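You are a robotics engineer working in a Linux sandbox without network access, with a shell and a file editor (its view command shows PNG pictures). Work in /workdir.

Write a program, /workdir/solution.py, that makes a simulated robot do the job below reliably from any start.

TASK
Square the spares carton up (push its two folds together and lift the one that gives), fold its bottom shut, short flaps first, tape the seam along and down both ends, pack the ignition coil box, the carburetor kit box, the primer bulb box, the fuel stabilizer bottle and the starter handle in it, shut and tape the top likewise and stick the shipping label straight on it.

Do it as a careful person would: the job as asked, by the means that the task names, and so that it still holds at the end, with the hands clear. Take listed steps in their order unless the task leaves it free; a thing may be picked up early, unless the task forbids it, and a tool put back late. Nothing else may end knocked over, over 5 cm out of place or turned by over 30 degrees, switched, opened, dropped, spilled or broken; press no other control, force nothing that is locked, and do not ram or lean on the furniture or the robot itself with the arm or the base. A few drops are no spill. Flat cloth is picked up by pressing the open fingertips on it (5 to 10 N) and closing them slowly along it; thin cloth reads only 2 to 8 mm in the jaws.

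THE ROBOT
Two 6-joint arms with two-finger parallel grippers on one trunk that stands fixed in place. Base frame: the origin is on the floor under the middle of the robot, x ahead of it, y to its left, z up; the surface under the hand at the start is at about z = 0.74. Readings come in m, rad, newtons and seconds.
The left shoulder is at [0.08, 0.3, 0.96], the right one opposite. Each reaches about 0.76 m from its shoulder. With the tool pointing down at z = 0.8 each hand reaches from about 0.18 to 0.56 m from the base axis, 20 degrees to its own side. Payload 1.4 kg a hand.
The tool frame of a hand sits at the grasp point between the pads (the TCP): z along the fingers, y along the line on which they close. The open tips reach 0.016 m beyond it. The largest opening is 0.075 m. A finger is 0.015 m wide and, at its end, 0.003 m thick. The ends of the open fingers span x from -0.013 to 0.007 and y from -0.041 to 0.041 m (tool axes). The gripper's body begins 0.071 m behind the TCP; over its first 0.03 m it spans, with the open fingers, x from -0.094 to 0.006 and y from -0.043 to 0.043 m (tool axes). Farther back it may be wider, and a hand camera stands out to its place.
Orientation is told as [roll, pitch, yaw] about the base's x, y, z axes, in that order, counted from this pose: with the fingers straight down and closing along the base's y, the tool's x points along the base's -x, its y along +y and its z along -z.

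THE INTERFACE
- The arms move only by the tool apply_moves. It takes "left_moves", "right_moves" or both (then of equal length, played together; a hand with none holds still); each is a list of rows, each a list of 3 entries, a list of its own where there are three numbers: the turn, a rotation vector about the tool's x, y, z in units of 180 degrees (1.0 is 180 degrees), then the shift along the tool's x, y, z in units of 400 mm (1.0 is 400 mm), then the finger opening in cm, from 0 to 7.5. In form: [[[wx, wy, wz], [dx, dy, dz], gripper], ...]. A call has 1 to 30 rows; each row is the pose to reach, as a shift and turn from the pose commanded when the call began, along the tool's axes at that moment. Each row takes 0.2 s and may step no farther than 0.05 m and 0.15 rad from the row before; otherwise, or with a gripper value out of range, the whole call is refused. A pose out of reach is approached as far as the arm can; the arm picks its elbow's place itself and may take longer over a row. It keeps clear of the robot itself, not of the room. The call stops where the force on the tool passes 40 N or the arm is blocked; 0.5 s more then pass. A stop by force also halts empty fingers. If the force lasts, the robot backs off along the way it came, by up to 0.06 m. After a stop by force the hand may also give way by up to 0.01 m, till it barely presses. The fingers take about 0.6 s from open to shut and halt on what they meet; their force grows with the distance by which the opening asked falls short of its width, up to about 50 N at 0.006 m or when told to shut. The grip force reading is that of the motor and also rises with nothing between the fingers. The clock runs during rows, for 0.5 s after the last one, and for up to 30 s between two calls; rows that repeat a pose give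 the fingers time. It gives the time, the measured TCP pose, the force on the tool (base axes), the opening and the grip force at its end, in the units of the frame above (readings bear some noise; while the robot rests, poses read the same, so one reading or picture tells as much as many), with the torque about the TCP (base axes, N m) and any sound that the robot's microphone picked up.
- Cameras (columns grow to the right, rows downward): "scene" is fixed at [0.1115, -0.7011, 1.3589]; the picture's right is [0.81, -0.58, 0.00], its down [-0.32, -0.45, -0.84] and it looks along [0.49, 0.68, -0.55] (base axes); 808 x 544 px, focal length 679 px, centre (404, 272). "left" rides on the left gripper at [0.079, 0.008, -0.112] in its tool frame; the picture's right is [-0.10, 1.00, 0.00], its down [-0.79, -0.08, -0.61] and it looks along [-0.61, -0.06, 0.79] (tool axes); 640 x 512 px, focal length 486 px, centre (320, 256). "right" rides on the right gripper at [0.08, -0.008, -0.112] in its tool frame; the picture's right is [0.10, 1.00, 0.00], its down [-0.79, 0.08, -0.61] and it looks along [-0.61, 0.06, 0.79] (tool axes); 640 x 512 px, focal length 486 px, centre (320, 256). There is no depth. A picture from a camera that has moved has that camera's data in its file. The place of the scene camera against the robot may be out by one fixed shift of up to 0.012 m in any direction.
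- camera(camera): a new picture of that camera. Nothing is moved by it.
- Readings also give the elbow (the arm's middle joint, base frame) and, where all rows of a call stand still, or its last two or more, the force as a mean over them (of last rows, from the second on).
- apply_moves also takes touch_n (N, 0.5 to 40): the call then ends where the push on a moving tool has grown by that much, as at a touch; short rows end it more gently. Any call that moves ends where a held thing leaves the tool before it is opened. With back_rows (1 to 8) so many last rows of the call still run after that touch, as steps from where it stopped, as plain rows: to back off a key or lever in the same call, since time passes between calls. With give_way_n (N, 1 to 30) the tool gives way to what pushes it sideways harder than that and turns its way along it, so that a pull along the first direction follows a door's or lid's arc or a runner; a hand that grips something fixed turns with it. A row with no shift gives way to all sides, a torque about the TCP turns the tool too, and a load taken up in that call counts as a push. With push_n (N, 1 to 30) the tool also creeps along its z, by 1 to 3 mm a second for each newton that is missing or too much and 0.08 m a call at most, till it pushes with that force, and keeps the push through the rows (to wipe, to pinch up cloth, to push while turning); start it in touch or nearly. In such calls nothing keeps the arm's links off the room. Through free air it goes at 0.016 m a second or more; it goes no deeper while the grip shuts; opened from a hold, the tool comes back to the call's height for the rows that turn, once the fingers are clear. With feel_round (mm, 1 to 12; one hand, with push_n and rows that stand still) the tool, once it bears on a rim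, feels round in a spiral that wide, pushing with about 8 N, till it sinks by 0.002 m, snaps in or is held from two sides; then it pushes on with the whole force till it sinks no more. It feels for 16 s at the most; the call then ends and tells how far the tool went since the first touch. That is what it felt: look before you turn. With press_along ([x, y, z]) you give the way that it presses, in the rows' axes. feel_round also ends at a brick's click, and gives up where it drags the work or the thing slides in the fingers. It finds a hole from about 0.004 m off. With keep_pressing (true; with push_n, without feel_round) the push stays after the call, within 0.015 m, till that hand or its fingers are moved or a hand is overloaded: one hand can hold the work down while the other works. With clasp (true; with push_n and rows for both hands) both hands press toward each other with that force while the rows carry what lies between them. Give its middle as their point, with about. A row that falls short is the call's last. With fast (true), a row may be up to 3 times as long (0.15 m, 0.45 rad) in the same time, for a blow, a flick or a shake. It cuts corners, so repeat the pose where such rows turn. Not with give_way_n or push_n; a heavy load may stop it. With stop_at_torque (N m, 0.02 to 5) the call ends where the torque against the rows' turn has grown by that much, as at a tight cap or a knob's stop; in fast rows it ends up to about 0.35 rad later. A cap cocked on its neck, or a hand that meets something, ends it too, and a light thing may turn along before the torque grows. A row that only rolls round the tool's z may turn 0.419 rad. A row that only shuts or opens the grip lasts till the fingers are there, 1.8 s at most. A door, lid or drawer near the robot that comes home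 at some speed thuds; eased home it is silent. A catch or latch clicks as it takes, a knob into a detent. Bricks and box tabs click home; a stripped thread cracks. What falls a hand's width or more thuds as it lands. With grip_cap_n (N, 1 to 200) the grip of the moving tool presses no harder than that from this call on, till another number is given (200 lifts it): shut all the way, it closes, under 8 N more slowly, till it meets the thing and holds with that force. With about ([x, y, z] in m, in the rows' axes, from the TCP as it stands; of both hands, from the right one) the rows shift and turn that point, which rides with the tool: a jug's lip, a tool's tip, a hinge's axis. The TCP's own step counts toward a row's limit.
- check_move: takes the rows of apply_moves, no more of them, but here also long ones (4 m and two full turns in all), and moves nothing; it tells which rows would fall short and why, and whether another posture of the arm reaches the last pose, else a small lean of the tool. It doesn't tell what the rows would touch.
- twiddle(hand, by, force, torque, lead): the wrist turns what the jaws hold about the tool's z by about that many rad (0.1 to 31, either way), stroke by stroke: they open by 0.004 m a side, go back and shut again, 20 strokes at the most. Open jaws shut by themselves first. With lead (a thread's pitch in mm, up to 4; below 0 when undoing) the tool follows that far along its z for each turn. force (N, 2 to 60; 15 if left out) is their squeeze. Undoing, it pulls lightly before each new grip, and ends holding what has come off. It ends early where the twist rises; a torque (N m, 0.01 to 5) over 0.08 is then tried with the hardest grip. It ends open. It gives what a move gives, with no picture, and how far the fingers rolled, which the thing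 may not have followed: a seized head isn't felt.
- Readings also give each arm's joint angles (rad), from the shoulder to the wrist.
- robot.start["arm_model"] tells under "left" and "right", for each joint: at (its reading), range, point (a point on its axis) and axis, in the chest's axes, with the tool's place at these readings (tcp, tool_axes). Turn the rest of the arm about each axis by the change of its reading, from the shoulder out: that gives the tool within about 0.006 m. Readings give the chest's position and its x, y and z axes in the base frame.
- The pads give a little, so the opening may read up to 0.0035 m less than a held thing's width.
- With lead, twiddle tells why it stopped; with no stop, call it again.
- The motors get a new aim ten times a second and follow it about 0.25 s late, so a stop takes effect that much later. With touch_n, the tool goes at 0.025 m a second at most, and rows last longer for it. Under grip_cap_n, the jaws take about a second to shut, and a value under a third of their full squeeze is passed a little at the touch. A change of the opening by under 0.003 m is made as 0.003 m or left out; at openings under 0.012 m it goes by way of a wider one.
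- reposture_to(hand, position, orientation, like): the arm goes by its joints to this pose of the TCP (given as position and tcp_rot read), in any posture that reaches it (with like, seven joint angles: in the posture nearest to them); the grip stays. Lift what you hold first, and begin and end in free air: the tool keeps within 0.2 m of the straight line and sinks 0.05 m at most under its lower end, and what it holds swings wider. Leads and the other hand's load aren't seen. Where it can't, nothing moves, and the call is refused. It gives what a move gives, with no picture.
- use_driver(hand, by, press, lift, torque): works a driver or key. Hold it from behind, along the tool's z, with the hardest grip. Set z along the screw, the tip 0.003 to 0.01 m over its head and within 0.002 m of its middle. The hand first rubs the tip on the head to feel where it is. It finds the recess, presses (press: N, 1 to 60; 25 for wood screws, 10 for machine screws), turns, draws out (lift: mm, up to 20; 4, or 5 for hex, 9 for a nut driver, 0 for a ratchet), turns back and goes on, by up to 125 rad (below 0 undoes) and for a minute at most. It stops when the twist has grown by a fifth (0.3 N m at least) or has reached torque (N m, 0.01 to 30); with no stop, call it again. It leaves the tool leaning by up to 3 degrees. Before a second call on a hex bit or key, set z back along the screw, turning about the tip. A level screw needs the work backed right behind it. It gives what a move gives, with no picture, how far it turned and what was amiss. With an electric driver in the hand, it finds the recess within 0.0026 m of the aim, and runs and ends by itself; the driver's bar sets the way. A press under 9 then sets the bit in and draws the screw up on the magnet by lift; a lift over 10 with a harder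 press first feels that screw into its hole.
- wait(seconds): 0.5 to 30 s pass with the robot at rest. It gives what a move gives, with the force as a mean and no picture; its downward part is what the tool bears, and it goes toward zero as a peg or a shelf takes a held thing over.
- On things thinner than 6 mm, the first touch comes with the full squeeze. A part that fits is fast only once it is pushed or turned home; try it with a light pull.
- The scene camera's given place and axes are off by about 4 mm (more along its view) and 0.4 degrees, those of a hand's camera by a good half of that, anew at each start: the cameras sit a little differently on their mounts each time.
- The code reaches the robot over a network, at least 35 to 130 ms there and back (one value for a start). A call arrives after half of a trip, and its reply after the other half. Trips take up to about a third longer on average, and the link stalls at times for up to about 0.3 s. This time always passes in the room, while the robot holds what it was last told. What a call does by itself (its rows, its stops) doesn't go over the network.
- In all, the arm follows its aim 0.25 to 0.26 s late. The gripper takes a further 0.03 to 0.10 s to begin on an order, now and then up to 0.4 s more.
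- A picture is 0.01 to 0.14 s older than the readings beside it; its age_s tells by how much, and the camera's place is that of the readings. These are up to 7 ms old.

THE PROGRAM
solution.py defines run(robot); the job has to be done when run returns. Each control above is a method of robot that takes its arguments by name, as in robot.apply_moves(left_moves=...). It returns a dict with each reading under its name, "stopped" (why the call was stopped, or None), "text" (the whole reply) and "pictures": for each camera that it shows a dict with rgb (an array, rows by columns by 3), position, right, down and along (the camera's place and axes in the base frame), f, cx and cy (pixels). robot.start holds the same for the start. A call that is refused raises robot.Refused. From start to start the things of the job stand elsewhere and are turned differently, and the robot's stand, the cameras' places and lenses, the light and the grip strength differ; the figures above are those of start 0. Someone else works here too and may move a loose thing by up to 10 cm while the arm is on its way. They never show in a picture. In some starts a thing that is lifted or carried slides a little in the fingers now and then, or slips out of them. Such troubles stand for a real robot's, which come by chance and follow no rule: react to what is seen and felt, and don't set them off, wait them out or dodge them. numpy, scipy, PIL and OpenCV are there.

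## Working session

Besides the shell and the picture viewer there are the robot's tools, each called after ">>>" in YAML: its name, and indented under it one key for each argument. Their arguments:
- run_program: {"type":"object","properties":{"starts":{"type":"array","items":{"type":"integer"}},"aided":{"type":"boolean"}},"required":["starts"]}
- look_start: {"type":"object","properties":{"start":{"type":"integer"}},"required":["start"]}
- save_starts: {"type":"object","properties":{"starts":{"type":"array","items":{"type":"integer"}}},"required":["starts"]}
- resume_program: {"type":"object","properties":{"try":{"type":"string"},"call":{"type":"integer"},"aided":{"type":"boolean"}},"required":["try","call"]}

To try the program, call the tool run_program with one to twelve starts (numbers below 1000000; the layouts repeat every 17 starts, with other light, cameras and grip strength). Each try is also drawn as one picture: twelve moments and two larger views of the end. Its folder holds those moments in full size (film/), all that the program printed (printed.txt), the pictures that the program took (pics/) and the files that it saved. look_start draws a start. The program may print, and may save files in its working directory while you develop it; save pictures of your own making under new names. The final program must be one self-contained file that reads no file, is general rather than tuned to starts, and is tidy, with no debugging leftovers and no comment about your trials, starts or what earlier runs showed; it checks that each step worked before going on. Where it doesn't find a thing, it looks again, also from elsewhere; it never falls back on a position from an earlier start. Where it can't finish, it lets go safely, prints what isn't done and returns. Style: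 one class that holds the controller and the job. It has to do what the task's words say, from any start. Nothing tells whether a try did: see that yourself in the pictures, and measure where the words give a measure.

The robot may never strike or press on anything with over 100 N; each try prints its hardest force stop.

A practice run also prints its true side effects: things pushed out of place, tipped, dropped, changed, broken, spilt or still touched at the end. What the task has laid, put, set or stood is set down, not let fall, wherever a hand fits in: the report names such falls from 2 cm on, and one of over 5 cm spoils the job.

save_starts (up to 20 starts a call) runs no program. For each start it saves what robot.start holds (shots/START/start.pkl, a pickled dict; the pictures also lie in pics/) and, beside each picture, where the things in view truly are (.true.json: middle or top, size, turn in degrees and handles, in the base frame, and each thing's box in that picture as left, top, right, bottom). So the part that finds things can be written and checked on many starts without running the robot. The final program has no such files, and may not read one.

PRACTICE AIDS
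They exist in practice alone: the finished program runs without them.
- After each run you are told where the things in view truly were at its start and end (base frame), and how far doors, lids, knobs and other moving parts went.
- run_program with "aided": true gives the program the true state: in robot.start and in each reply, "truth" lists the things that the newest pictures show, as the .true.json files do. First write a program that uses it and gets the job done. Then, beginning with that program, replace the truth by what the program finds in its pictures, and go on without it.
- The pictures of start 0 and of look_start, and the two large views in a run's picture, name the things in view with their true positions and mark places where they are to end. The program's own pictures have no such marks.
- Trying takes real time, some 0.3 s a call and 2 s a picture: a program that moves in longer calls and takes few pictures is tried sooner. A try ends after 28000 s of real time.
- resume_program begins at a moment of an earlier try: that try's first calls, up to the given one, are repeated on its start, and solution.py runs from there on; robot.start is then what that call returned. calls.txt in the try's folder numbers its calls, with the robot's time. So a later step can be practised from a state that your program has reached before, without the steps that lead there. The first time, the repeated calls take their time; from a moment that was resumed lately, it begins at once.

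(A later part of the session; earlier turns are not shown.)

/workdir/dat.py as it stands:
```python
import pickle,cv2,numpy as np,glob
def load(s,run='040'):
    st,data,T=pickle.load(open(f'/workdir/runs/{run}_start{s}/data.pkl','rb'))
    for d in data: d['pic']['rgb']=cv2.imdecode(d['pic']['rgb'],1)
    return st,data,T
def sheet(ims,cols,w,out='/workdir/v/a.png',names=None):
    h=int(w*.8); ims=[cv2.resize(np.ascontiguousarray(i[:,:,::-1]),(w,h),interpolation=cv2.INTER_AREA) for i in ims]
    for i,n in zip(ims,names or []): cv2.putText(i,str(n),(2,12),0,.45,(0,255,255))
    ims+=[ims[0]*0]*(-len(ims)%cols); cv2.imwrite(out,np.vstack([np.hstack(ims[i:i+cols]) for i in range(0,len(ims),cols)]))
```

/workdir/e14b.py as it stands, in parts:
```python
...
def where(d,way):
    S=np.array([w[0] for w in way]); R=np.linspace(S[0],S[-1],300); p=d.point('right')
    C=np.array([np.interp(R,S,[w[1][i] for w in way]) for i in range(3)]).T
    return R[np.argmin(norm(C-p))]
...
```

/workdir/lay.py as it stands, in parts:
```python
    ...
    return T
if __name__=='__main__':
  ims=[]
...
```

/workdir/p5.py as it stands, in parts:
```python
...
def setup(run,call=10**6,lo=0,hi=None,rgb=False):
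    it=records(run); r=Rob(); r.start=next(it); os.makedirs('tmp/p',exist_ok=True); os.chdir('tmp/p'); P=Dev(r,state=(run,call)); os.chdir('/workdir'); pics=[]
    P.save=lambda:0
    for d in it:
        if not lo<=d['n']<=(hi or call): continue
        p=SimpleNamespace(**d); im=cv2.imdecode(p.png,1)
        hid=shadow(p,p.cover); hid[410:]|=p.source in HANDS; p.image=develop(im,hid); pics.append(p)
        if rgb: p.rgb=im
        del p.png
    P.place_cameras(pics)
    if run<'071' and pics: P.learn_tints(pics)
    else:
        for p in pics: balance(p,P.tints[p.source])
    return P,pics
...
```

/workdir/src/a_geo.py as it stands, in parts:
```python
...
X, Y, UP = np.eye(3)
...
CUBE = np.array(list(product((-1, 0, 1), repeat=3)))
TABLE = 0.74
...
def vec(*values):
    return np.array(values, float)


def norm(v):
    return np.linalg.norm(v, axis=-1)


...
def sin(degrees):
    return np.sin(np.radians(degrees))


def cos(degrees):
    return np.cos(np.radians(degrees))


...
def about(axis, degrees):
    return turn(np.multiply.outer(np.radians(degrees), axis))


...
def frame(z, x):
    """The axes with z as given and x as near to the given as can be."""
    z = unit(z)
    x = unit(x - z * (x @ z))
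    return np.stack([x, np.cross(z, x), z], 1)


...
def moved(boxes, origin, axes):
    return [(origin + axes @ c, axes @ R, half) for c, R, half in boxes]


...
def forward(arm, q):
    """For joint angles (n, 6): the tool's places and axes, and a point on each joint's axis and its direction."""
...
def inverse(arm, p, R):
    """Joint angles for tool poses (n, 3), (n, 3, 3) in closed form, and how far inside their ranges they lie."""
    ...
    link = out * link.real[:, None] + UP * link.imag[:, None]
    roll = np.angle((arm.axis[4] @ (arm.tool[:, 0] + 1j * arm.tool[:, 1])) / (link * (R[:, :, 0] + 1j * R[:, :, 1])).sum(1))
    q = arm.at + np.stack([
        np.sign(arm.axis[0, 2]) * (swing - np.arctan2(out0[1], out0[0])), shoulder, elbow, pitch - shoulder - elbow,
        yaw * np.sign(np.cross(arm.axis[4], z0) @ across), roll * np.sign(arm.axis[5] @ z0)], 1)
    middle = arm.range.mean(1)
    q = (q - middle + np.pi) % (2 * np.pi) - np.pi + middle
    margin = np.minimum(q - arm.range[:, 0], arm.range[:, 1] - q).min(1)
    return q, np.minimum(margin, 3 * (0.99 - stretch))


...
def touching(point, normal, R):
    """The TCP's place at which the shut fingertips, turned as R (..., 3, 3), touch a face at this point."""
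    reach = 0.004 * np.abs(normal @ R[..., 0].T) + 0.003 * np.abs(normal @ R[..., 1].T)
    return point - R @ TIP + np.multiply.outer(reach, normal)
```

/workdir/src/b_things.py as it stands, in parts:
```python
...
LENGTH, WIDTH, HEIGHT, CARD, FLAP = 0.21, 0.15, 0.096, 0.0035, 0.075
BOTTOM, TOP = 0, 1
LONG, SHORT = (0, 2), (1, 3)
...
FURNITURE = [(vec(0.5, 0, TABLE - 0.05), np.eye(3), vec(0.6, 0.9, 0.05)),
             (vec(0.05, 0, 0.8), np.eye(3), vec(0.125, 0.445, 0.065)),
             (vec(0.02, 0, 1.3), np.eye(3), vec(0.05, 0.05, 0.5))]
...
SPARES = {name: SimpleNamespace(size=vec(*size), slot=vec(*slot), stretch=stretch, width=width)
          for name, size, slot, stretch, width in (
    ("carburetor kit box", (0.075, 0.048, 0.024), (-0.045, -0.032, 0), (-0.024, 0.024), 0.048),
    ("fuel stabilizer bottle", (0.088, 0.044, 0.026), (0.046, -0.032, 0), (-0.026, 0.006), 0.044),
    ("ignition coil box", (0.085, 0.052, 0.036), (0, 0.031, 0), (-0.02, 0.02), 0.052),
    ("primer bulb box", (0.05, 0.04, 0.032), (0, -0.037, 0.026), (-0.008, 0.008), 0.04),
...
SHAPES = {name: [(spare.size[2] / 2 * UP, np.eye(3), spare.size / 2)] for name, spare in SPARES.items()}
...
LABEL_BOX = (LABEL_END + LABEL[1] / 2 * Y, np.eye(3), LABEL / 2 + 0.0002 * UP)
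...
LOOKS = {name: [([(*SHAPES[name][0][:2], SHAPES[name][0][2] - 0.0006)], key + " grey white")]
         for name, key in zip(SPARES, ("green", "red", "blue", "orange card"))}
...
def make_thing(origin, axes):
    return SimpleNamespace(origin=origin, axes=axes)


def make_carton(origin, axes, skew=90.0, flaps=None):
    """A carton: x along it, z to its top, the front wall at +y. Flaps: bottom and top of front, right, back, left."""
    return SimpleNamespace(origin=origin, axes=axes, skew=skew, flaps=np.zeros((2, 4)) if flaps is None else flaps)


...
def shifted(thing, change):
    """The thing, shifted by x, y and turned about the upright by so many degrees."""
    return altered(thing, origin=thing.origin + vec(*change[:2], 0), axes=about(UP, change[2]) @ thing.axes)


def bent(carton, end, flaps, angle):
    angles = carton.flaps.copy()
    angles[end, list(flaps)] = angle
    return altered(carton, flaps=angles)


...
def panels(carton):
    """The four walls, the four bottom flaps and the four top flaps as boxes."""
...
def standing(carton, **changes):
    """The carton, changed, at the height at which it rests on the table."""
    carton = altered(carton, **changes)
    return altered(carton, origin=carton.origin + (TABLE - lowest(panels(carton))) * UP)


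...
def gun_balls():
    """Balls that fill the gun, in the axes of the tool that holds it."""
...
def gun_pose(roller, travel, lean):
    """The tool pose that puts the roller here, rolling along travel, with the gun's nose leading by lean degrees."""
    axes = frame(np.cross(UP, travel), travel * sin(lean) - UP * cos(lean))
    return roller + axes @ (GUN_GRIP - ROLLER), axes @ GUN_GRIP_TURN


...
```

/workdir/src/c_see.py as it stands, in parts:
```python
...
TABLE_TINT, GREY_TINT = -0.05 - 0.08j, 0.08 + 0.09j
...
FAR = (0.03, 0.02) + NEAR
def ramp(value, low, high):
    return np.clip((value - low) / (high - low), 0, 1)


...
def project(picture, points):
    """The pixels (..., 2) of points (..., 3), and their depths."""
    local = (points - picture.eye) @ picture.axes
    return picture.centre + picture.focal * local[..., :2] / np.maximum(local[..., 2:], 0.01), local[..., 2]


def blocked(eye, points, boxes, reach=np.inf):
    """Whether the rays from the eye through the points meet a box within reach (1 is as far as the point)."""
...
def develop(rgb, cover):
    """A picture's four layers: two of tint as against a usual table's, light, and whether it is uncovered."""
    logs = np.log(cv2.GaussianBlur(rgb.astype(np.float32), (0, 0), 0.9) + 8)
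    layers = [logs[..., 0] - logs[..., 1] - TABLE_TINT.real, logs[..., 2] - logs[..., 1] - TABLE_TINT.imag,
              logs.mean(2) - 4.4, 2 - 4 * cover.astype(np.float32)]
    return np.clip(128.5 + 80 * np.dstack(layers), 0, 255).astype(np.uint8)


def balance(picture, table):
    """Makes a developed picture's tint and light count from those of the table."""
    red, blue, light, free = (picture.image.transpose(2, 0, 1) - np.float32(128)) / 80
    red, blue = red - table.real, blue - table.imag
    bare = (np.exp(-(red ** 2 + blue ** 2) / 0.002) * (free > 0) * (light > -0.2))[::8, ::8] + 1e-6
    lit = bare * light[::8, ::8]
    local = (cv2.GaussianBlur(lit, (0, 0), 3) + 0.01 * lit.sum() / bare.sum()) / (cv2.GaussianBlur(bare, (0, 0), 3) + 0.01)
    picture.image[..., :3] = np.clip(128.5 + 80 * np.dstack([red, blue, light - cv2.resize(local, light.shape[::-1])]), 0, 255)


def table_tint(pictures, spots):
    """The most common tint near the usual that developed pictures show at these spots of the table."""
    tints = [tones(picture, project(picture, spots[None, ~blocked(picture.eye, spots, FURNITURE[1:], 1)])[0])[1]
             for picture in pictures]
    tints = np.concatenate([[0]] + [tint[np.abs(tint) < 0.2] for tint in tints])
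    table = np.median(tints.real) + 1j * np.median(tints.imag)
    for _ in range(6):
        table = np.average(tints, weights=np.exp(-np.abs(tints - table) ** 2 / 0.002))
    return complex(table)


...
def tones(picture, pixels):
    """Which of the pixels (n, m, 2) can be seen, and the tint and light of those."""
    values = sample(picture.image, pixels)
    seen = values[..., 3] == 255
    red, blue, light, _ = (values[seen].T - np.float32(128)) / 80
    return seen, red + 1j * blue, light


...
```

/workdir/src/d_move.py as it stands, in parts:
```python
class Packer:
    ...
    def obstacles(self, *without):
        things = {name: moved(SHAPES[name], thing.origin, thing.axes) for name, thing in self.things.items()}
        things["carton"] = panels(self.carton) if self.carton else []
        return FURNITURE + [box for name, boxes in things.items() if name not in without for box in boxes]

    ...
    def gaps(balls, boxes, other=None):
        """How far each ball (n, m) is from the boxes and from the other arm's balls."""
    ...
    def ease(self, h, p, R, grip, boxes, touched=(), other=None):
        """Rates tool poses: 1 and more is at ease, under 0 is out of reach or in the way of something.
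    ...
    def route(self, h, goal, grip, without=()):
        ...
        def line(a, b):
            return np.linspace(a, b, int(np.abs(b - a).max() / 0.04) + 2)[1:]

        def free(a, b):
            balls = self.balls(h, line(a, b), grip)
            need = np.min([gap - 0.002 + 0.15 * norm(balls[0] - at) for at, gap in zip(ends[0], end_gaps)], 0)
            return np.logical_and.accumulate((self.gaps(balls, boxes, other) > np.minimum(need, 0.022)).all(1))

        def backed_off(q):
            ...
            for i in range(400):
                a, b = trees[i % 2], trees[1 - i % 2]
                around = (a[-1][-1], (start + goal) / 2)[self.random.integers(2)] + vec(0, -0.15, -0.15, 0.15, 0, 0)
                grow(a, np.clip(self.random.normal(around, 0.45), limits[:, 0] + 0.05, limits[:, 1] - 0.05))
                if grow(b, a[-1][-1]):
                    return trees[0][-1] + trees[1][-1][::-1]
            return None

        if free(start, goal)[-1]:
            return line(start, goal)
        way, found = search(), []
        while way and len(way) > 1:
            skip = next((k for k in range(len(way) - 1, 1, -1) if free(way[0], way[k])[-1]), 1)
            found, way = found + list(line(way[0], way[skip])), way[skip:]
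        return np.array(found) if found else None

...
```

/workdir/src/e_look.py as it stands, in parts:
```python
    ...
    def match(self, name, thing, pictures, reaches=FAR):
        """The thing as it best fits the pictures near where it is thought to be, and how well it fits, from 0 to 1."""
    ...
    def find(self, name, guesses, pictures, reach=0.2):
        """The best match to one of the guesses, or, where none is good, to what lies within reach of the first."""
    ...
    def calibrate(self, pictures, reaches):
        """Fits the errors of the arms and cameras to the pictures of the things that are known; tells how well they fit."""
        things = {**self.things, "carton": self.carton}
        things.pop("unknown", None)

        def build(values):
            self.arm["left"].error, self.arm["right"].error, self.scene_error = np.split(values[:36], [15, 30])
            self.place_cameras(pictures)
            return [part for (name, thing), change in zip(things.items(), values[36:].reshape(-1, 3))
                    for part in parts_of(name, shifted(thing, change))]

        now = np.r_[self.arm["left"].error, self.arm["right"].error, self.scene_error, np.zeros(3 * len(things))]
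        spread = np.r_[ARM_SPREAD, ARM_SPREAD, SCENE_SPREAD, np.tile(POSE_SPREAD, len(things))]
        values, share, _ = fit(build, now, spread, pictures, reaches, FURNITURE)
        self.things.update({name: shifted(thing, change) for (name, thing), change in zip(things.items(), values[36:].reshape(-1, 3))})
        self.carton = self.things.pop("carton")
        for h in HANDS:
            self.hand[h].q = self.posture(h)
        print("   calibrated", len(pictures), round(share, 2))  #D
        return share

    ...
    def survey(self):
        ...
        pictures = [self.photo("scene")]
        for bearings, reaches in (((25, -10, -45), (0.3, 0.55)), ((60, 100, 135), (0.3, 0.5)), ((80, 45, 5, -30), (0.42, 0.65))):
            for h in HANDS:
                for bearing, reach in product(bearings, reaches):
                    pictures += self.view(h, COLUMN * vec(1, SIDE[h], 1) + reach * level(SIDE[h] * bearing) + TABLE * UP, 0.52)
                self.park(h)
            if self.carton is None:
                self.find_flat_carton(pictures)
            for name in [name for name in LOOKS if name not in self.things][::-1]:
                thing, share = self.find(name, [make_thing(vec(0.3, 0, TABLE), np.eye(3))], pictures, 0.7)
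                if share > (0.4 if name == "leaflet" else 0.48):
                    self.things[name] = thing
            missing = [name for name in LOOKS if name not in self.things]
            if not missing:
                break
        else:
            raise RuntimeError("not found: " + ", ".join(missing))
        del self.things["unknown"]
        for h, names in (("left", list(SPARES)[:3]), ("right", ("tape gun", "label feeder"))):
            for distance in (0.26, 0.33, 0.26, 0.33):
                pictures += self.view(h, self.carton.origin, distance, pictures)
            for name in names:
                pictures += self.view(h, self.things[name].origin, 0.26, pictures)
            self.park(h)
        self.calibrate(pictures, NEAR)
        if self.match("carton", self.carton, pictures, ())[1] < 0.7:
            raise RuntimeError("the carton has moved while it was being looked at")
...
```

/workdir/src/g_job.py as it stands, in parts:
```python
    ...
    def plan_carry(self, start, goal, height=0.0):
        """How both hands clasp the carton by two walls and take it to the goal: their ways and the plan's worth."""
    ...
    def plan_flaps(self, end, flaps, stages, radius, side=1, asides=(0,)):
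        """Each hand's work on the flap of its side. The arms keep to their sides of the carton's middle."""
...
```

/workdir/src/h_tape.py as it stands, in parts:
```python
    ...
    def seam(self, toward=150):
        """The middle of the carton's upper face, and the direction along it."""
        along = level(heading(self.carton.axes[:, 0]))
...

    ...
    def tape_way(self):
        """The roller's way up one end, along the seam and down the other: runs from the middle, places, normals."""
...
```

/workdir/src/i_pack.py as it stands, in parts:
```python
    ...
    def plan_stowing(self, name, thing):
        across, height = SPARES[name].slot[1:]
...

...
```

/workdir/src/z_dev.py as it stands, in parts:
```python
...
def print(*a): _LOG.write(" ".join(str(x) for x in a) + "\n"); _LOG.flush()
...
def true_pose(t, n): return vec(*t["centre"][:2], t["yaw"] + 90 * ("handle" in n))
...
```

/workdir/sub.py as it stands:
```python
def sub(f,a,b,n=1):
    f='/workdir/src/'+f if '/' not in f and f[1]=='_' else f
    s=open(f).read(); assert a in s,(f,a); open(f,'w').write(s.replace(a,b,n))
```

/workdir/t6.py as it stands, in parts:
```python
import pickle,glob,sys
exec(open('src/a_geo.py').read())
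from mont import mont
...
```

View /workdir/v/a.png

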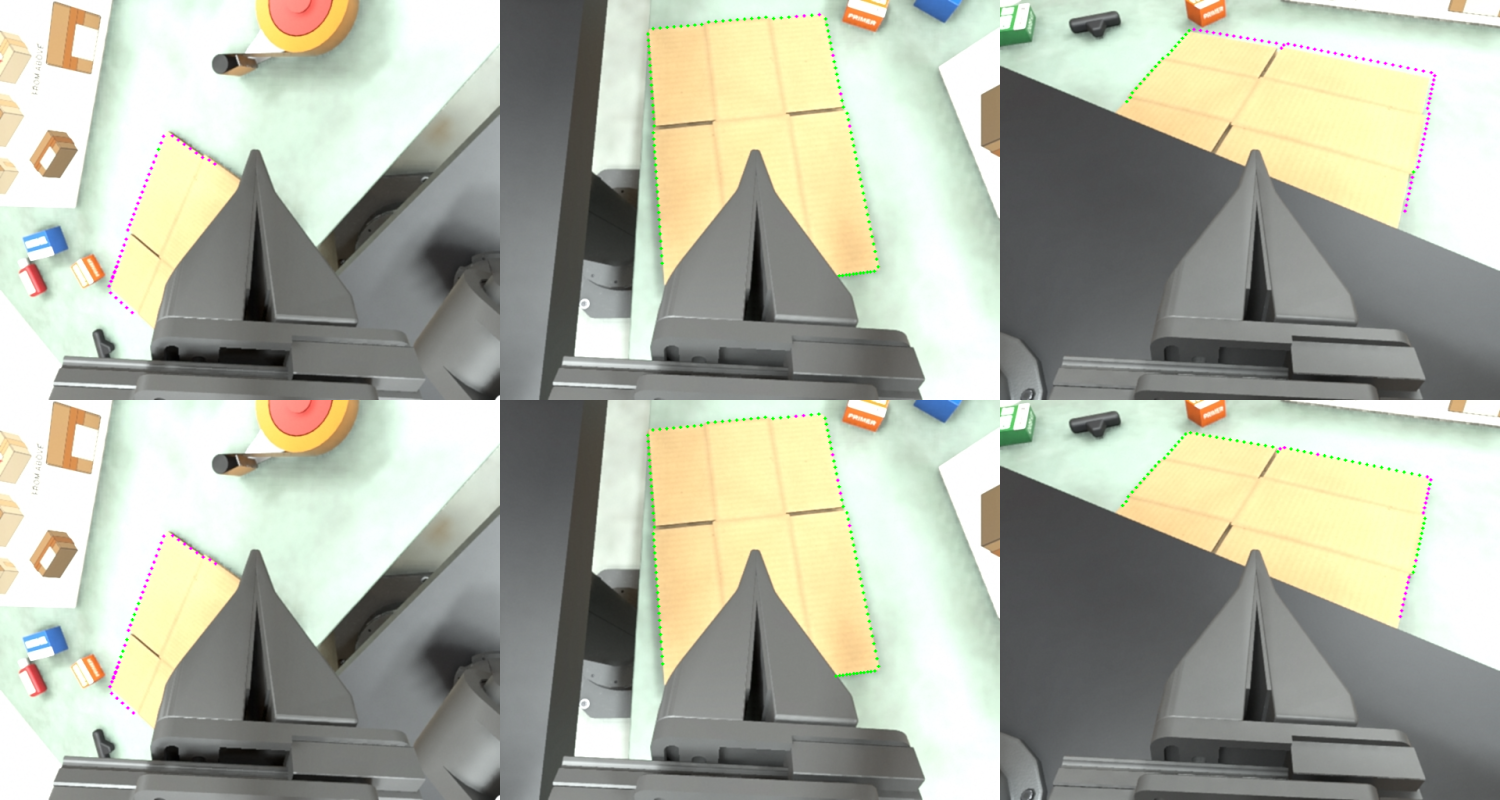

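```bash
cd /workdir; cat > p10.py <<'E'
from p5 import *
for run in sys.argv[1:]:
    P,pics=setup(run); P.things.pop('unknown',0); out=[]
    for n in LOOKS:
        if n not in P.things: t=P.T[n]; P.things[n]=make_thing(vec(*t['centre'][:2],TABLE),about(UP,true_pose(t,n)[2]))
    _p=print; import p5; p5.print=lambda *a:0; c=P.calibrate(pics,FAR); p5.print=_p
    print(run[-2:],'%.2f'%c,'carton %.2f'%P.match('carton',P.carton,pics,())[1],' '.join('%s %.2f'%(n[:3],P.match(n,P.things[n],pics,())[1]) for n in LOOKS))
E
ev(){ (python3 p10.py 071_start{16,12} 070_start0 > tmp/o1 &  python3 p10.py 071_start{14,10,8} > tmp/o2; wait); cat tmp/o1 tmp/o2; }; ev
python3 - <<'E'
from sub import sub
sub('c_see.py','''    layers = [logs[..., 0] - logs[..., 1] - TABLE_TINT.real, logs[..., 2] - logs[..., 1] - TABLE_TINT.imag,
              logs.mean(2) - 4.4, 2 - 4 * cover.astype(np.float32)]''','''    red, blue = logs[..., 0] - logs[..., 1], logs[..., 2] - logs[..., 1]
    red = np.where(logs[..., 0] > np.log(255), np.maximum(red, -0.7 * blue), red)
    layers = [red - TABLE_TINT.real, blue - TABLE_TINT.imag, logs.mean(2) - 4.4, 2 - 4 * cover.astype(np.float32)]''')
sub('c_see.py','''    red, blue = red - table.real, blue - table.imag
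    bare = (np.exp(-(red ** 2 + blue ** 2) / 0.002) * (free > 0) * (light > -0.2))[::8, ::8] + 1e-6''','''    unclipped = ramp(light, 1.135, 1.1)
    red, blue = (red - table.real) * unclipped, (blue - table.imag) * unclipped
    bare = (np.exp(-(red ** 2 + blue ** 2) / 0.002) * unclipped * (free > 0) * (light > -0.2))[::8, ::8] + 1e-6''')
sub('c_see.py','''    tints = [tones(picture, project(picture, spots[None, ~blocked(picture.eye, spots, FURNITURE[1:], 1)])[0])[1]
             for picture in pictures]
    tints = np.concatenate([[0]] + [tint[np.abs(tint) < 0.2] for tint in tints])''','''    shown = [tones(picture, project(picture, spots[None, ~blocked(picture.eye, spots, FURNITURE[1:], 1)])[0])
             for picture in pictures]
    tints = np.concatenate([[0]] + [tint[(np.abs(tint) < 0.2) & (light < 1.08)] for _, tint, light in shown])''')
sub('p5.py',"if run<'071' and pics","if run<'072' and pics")
E
ev
```

```text
16 0.74 carton 0.91 car 0.67 fue 0.67 ign 0.84 pri 0.75 sta 0.77 lea 0.57 lab 0.67 tap 0.70
12 0.73 carton 0.86 car 0.67 fue 0.79 ign 0.84 pri 0.78 sta 0.79 lea 0.49 lab 0.84 tap 0.56
t0 0.77 carton 0.88 car 0.88 fue 0.68 ign 0.84 pri 0.85 sta 0.83 lea 0.51 lab 0.82 tap 0.71
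14 0.74 carton 0.91 car 0.86 fue 0.83 ign 0.71 pri 0.63 sta 0.80 lea 0.50 lab 0.56 tap 0.64
10 0.75 carton 0.94 car 0.51 fue 0.84 ign 0.74 pri 0.74 sta 0.64 lea 0.46 lab 0.75 tap 0.65
t8 0.76 carton 0.91 car 0.72 fue 0.82 ign 0.65 pri 0.74 sta 0.74 lea 0.57 lab 0.79 tap 0.74
16 0.76 carton 0.95 car 0.64 fue 0.62 ign 0.82 pri 0.74 sta 0.75 lea 0.57 lab 0.70 tap 0.74
12 0.73 carton 0.86 car 0.68 fue 0.79 ign 0.85 pri 0.79 sta 0.79 lea 0.49 lab 0.84 tap 0.55
t0 0.77 carton 0.90 car 0.81 fue 0.64 ign 0.80 pri 0.84 sta 0.82 lea 0.52 lab 0.83 tap 0.71
14 0.74 carton 0.91 car 0.87 fue 0.82 ign 0.73 pri 0.65 sta 0.78 lea 0.50 lab 0.56 tap 0.65
10 0.75 carton 0.94 car 0.48 fue 0.84 ign 0.74 pri 0.75 sta 0.62 lea 0.46 lab 0.74 tap 0.65
t8 0.76 carton 0.91 car 0.73 fue 0.82 ign 0.65 pri 0.77 sta 0.74 lea 0.57 lab 0.78 tap 0.74
```

```bash
cd /workdir; python3 - <<'E'
from sub import sub
sub('e_look.py','''            for name in [name for name in LOOKS if name not in self.things][::-1]:
                thing, share = self.find(name, [make_thing(vec(0.3, 0, TABLE), np.eye(3))], pictures, 0.7)
                if share > (0.4 if name == "leaflet" else 0.48):
                    self.things[name] = thing
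''','''            for least in (0.5, 0.38):
                for name in [name for name in LOOKS if name not in self.things][::-1]:
                    thing, share = self.find(name, [make_thing(vec(0.3, 0, TABLE), np.eye(3))], pictures, 0.7)
                    if share > least:
                        self.things[name] = thing
                self.calibrate(pictures, FAR)
''')
sub('e_look.py','''        things = {**self.things, "carton": self.carton}
        things.pop("unknown", None)
''','''        things = {name: thing for name, thing in self.things.items() if name in LOOKS} | {"carton": self.carton}
''')
sub('a_geo.py','''    return q, np.minimum(margin, 3 * (0.99 - stretch))''','''    return q, np.min([margin, 3 * (0.99 - stretch), 3 * (norm(wrist[:, :2]) - 0.06)], 0)''')
sub('d_move.py','''        def free(a, b):
            balls = self.balls(h, line(a, b), grip)
            need = np.min([gap - 0.002 + 0.15 * norm(balls[0] - at) for at, gap in zip(ends[0], end_gaps)], 0)
            return np.logical_and.accumulate((self.gaps(balls, boxes, other) > np.minimum(need, 0.022)).all(1))
''','''        def margins(q):
            return inverse(self.arm[h], *forward(self.arm[h], q)[:2])[1]

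        def free(a, b):
            balls = self.balls(h, line(a, b), grip)
            need = np.min([gap - 0.002 + 0.15 * norm(balls[0] - at) for at, gap in zip(ends[0], end_gaps)], 0)
            clear = (self.gaps(balls, boxes, other) > np.minimum(need, 0.022)).all(1)
            return np.logical_and.accumulate(clear & (margins(line(a, b)) > min(0.08, least) - 0.01))
''')
sub('d_move.py','''        if free(start, goal)[-1]:''','''        least = margins(np.array([start, goal])).min()
        if free(start, goal)[-1]:''')
E
cat > plot.py <<'E'
from p5 import *
RUN={s:('070' if s in (0,3,5,9,13,15) else '071')+f'_start{s}' for s in range(17)}
def layout(s):
    P,_=setup(RUN[s],hi=-1); P.things.pop('unknown',0)
    for n in LOOKS:
        if n not in P.things: t=P.T[n]; P.things[n]=make_thing(vec(*t['centre'][:2],TABLE),about(UP,true_pose(t,n)[2]))
    return P
def plot(P,title='',sc=330):
    im=np.full((370,int(1.42*sc),3),255,'u1'); f=lambda p:(int(im.shape[1]/2-p[1]*sc),int(295-p[0]*sc))
    def box(b,col): cv2.polylines(im,[cv2.convexHull(np.array([f(b[0]+b[1]@(c*b[2])) for c in CUBE]))],True,col,1,cv2.LINE_AA)
    box(FURNITURE[1],(150,150,150))
    for y in(.3,-.3): cv2.circle(im,f((.06,y)),int(.53*sc),(220,220,220))
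    if hasattr(P,'place'): cv2.circle(im,f(P.place),int(.13*sc),(200,200,255))
    for b in panels(P.carton): box(b,(190,130,0))
    for n,t in P.things.items():
        for b in moved(SHAPES[n],t.origin,t.axes)[:1 if n=='leaflet' else 9]+moved([LABEL_BOX]*(n=='label feeder'),t.origin,t.axes): box(b,{'i':(0,0,255),'c':(0,160,0),'p':(255,140,0),'f':(200,0,0),'t':(255,0,0)}.get(n[0],(0,0,0)))
    cv2.putText(im,str(title),(3,14),0,.5,(0,0,0)); return im
if __name__=='__main__':
    ims=[]
    for s in range(17):
        P=layout(s); P.place=vec(.4,-.01); ims.append(plot(P,s))
    sheet(ims,5,390)
E
python3 plot.py
```

```text
(no output)
```

View /workdir/v/a.png

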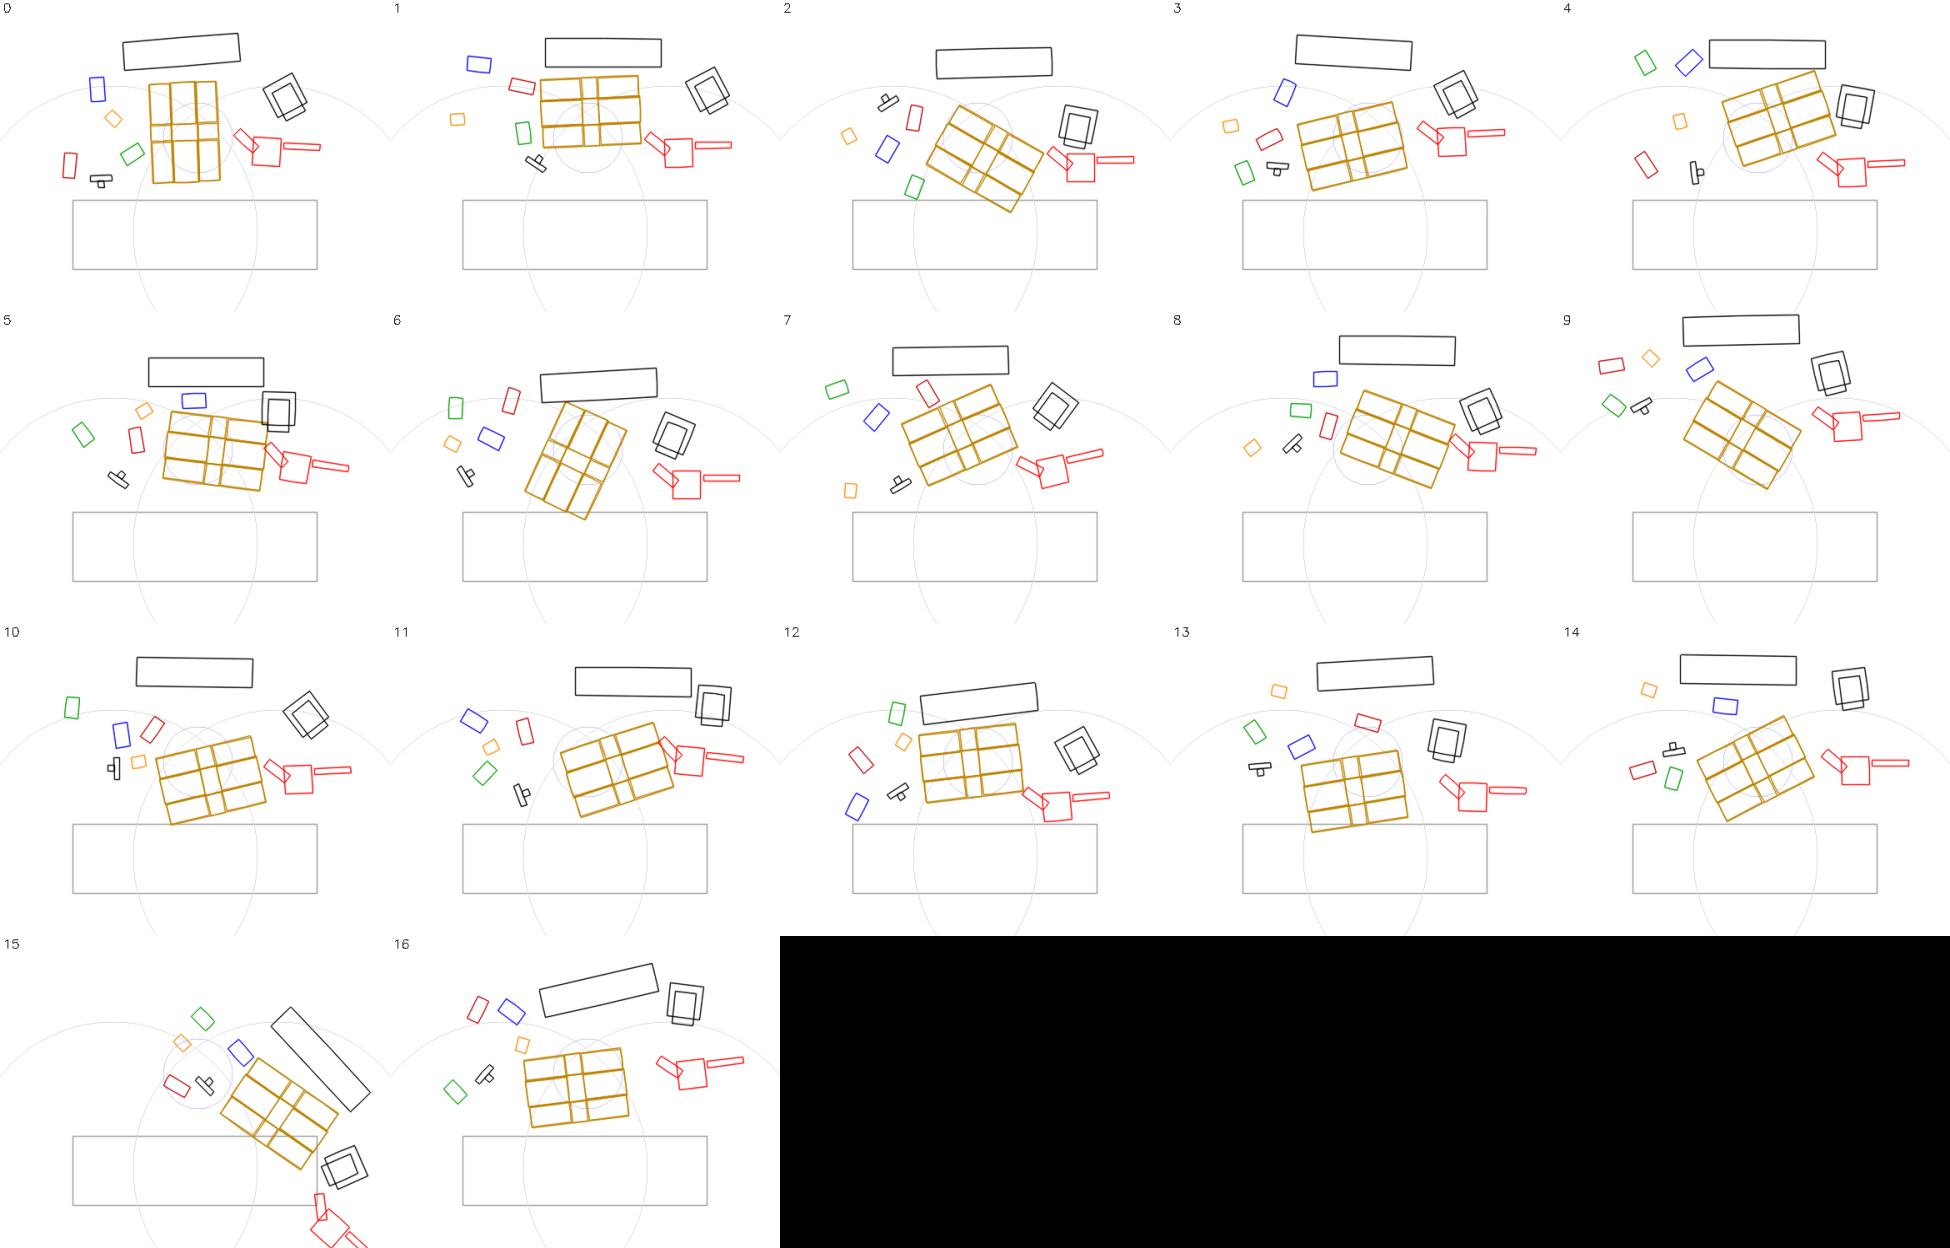

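```bash
cd /workdir; cat > p11.py <<'E'
from plot import *
ims=[]
g=np.dstack([*np.mgrid[1.05:-.1:-.004,.8:-.8:-.004]]); W=np.dstack([g,np.full(g.shape[:2],TABLE)])
for s in map(int,sys.argv[1:]):
    P,pics=setup(RUN[s]); A=[]
    for p in pics:
        seen,t,l=tones(p,project(p,W)[0]); a=np.full(W.shape[:2],np.nan,'f4'); a[seen]=np.abs(t)+.1*np.maximum(-l-.5,0)
        a[project(p,W)[1]<.05]=np.nan
        a[blocked(p.eye,W.reshape(-1,3),FURNITURE[1:],1).reshape(a.shape)]=np.nan; A.append(a)
    import warnings; warnings.simplefilter('ignore')
    A=np.array(A); m=np.nanmedian(A,0); im=np.uint8(np.dstack([np.nan_to_num(np.clip(1-m/.16,0,1),nan=c) for c in (.5,0,0)])*255).copy()
    f=lambda p:(int((.8-p[1])/.004),int((1.05-p[0])/.004))
    L=P.things['leaflet']; cv2.circle(im,f(L.origin),4,(0,0,255),-1)
    for x in (.2,.3,.4): cv2.line(im,f((x,.05)),f((x,-.05)),(255,255,0))
    ims.append(im)
sheet(ims,4,440,names=sys.argv[1:])
E
python3 p11.py 9 6 12 15 16 1 13 8
```

```text
(no output)
```

View /workdir/v/a.png

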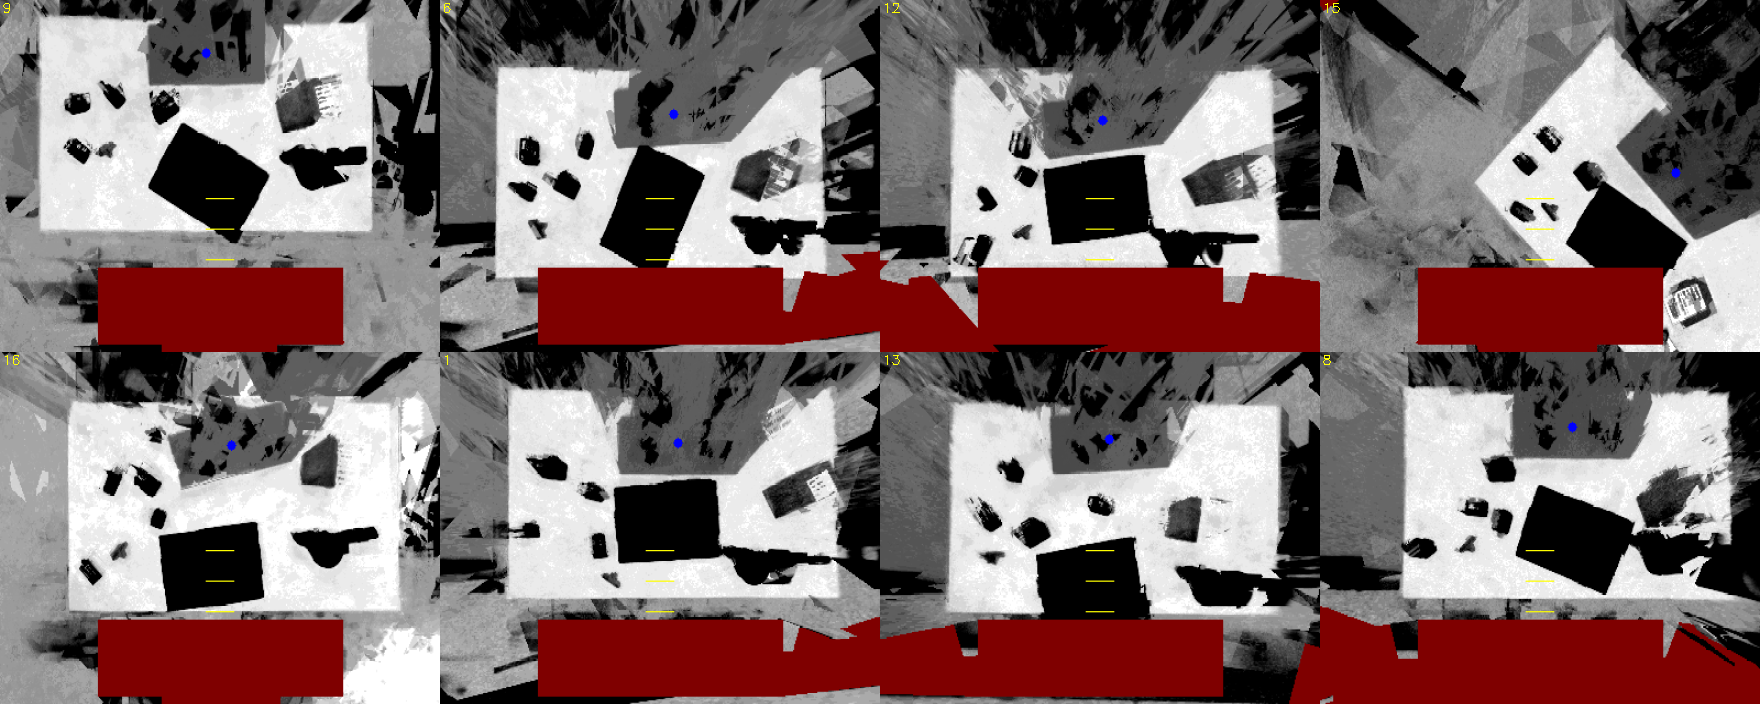

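```bash
cd /workdir; cat > p12.py <<'E'
from plot import *
import p5; pr=print; p5.print=lambda *a:0
P=layout(3); P.things={}; P.legs=.041
def W(f):
    try: return f()
    except RuntimeError: return -9
def flaps(end,fl,st,r,side=1,asides=(0,)): return W(lambda:min(w.worth for w in P.plan_flaps(end,fl,st,r,side,asides)))
def gun():
    (top,along),(runs,places,normals)=P.seam(),P.tape_way(); k=np.r_[0,np.arange(0,len(runs),25),-1]
    pl=places[k]; pl[0]+=.025*normals[0]
    G=[gun_pose(p,along,np.interp(r,[-0.14,-0.1,-0.02,0.1,0.135],[5,0,-5,-45,-52])) for p,r in zip(pl,runs[k])]+[gun_pose(places[-1]+.03*normals[-1],along,-30)]
    P.hand['right'].held=gun_balls(); e=P.ease('right',np.array([g[0] for g in G]),np.array([g[1] for g in G]),2.2,P.obstacles('carton')); P.hand['right'].held=np.zeros((0,4))
    R=frame(-along*sin(38)-UP*cos(38),along); p=np.array([touching(top+.068*along+z*UP,UP,R) for z in (0,.08)])
    return e.min(),P.ease('left',p,np.array([R,R]),7.5,P.obstacles('carton')).min()
for x,y in list(product((.35,.38,.41,.44),(-.04,0,.04)))[int(sys.argv[1])::2]:
    o=vec(x,y,0); F=np.zeros((2,4)); out=[]
    lying=standing(make_carton(o,about(UP,-90)@about(X,-90))); down=standing(lying,axes=lying.axes@about(X,-90)); 
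    if down.axes[2,2]>0: down=standing(lying,axes=lying.axes@about(X,90))
    P.carton=lying; out+=['tip',P.plan_carry(lying,down)[1]]
    P.carton=down; out+=['short',flaps(BOTTOM,SHORT,[(90,),(45,),(0,),(None,.004),(None,.02)],.055)]
    P.carton=bent(down,BOTTOM,SHORT,50); out+=[flaps(BOTTOM,SHORT,[(145,),(90,),(None,),(None,.02)],.05,1,(0,.02,-.02))]
    a=bent(down,BOTTOM,SHORT,86); b=shifted(a,(0,0,60)); out+=['turn',P.plan_carry(a,b)[1]]
    P.carton=b; out+=['long',flaps(BOTTOM,LONG,[(90,),(45,),(0,),(None,.004),(None,.02)],.055)]
    P.carton=bent(b,BOTTOM,range(4),90); out+=['gun',*gun()]
    up=standing(bent(make_carton(o,about(UP,90)),BOTTOM,range(4),90)); P.carton=up
    out+=['| splay',flaps(TOP,SHORT,[(None,.012),(None,.012,FLAP+.02),(-18,),(-45,),(-80,)],.056,-1,(0,.02,-.02))]
    P.carton=bent(up,TOP,SHORT,-44); out+=['short',flaps(TOP,SHORT,[(90,),(45,),(0,),(None,.004),(None,.02)],.055)]
    th=make_thing(vec(.36,.4,TABLE),np.eye(3)); out+=['stow',min(P.plan_stowing(n,th).worth for n in list(SPARES)[:4])]
    a=bent(up,TOP,SHORT,86); b=shifted(a,(0,0,60)); out+=['turn',P.plan_carry(a,b)[1]]
    P.carton=b; out+=['long',flaps(TOP,LONG,[(90,),(45,),(0,),(None,.004),(None,.02)],.055)]
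    P.carton=bent(b,TOP,range(4),90); out+=['gun',*gun()]
    pr(x,y,*[v if isinstance(v,str) else '%.2f'%v for v in out])
E
time (python3 p12.py 0 > tmp/o1 & python3 p12.py 1 > tmp/o2; wait); sort tmp/o1 tmp/o2
```

```text
0.35 -0.04 tip 0.38 short 0.80 0.64 turn 0.71 long 0.82 gun -4.10 3.53 | splay 0.67 short 0.80 stow 0.58 turn 0.26 long 0.82 gun -4.10 0.67
0.35 0 tip 0.58 short 0.80 0.64 turn 1.03 long 0.82 gun -5.35 3.53 | splay 0.67 short 0.80 stow 0.57 turn 0.26 long 0.82 gun -5.35 0.67
0.35 0.04 tip 0.30 short 0.80 0.64 turn 1.08 long 0.82 gun -5.08 3.53 | splay 0.69 short 0.80 stow 0.48 turn 0.26 long 0.82 gun -5.08 0.67
0.38 -0.04 tip 0.52 short 0.80 0.64 turn 1.03 long 0.82 gun -3.35 3.53 | splay 0.67 short 0.80 stow 0.47 turn 0.99 long 0.82 gun -3.35 0.89
0.38 0 tip 0.72 short 0.80 0.64 turn 1.13 long 0.82 gun -3.35 3.53 | splay 0.69 short 0.80 stow 0.48 turn 1.02 long 0.82 gun -3.35 0.89
0.38 0.04 tip 0.51 short 0.80 0.64 turn 1.13 long 0.82 gun -3.29 3.53 | splay 0.69 short 0.80 stow 0.46 turn 1.02 long 0.82 gun -3.29 0.89
0.41 -0.04 tip 0.72 short 0.80 0.64 turn 1.09 long 0.82 gun -1.35 3.53 | splay 0.67 short 0.80 stow 0.04 turn 1.09 long 0.82 gun -1.35 2.22
0.41 0 tip 0.88 short 0.80 0.64 turn 1.13 long 0.82 gun -1.52 3.53 | splay 0.69 short 0.80 stow 0.47 turn 1.09 long 0.82 gun -1.52 2.22
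0.41 0.04 tip 0.30 short 0.80 0.64 turn 1.13 long 0.82 gun -1.63 3.53 | splay 0.69 short 0.80 stow 0.44 turn 1.09 long 0.82 gun -1.68 2.22
0.44 -0.04 tip -0.05 short 0.80 0.64 turn 1.09 long 0.82 gun 0.60 3.53 | splay 0.67 short 0.80 stow -0.06 turn 0.89 long 0.82 gun 0.02 3.53
0.44 0 tip 0.16 short 0.80 0.64 turn 1.09 long 0.82 gun 0.20 3.53 | splay 0.69 short 0.80 stow 0.04 turn 1.09 long 0.82 gun 0.20 3.53
0.44 0.04 tip 0.20 short 0.80 0.64 turn 1.13 long 0.82 gun -0.26 3.53 | splay 0.69 short 0.80 stow 0.30 turn 1.09 long 0.82 gun -0.32 3.53
real	1m1.422s
user	1m52.554s
sys	0m8.036s
```

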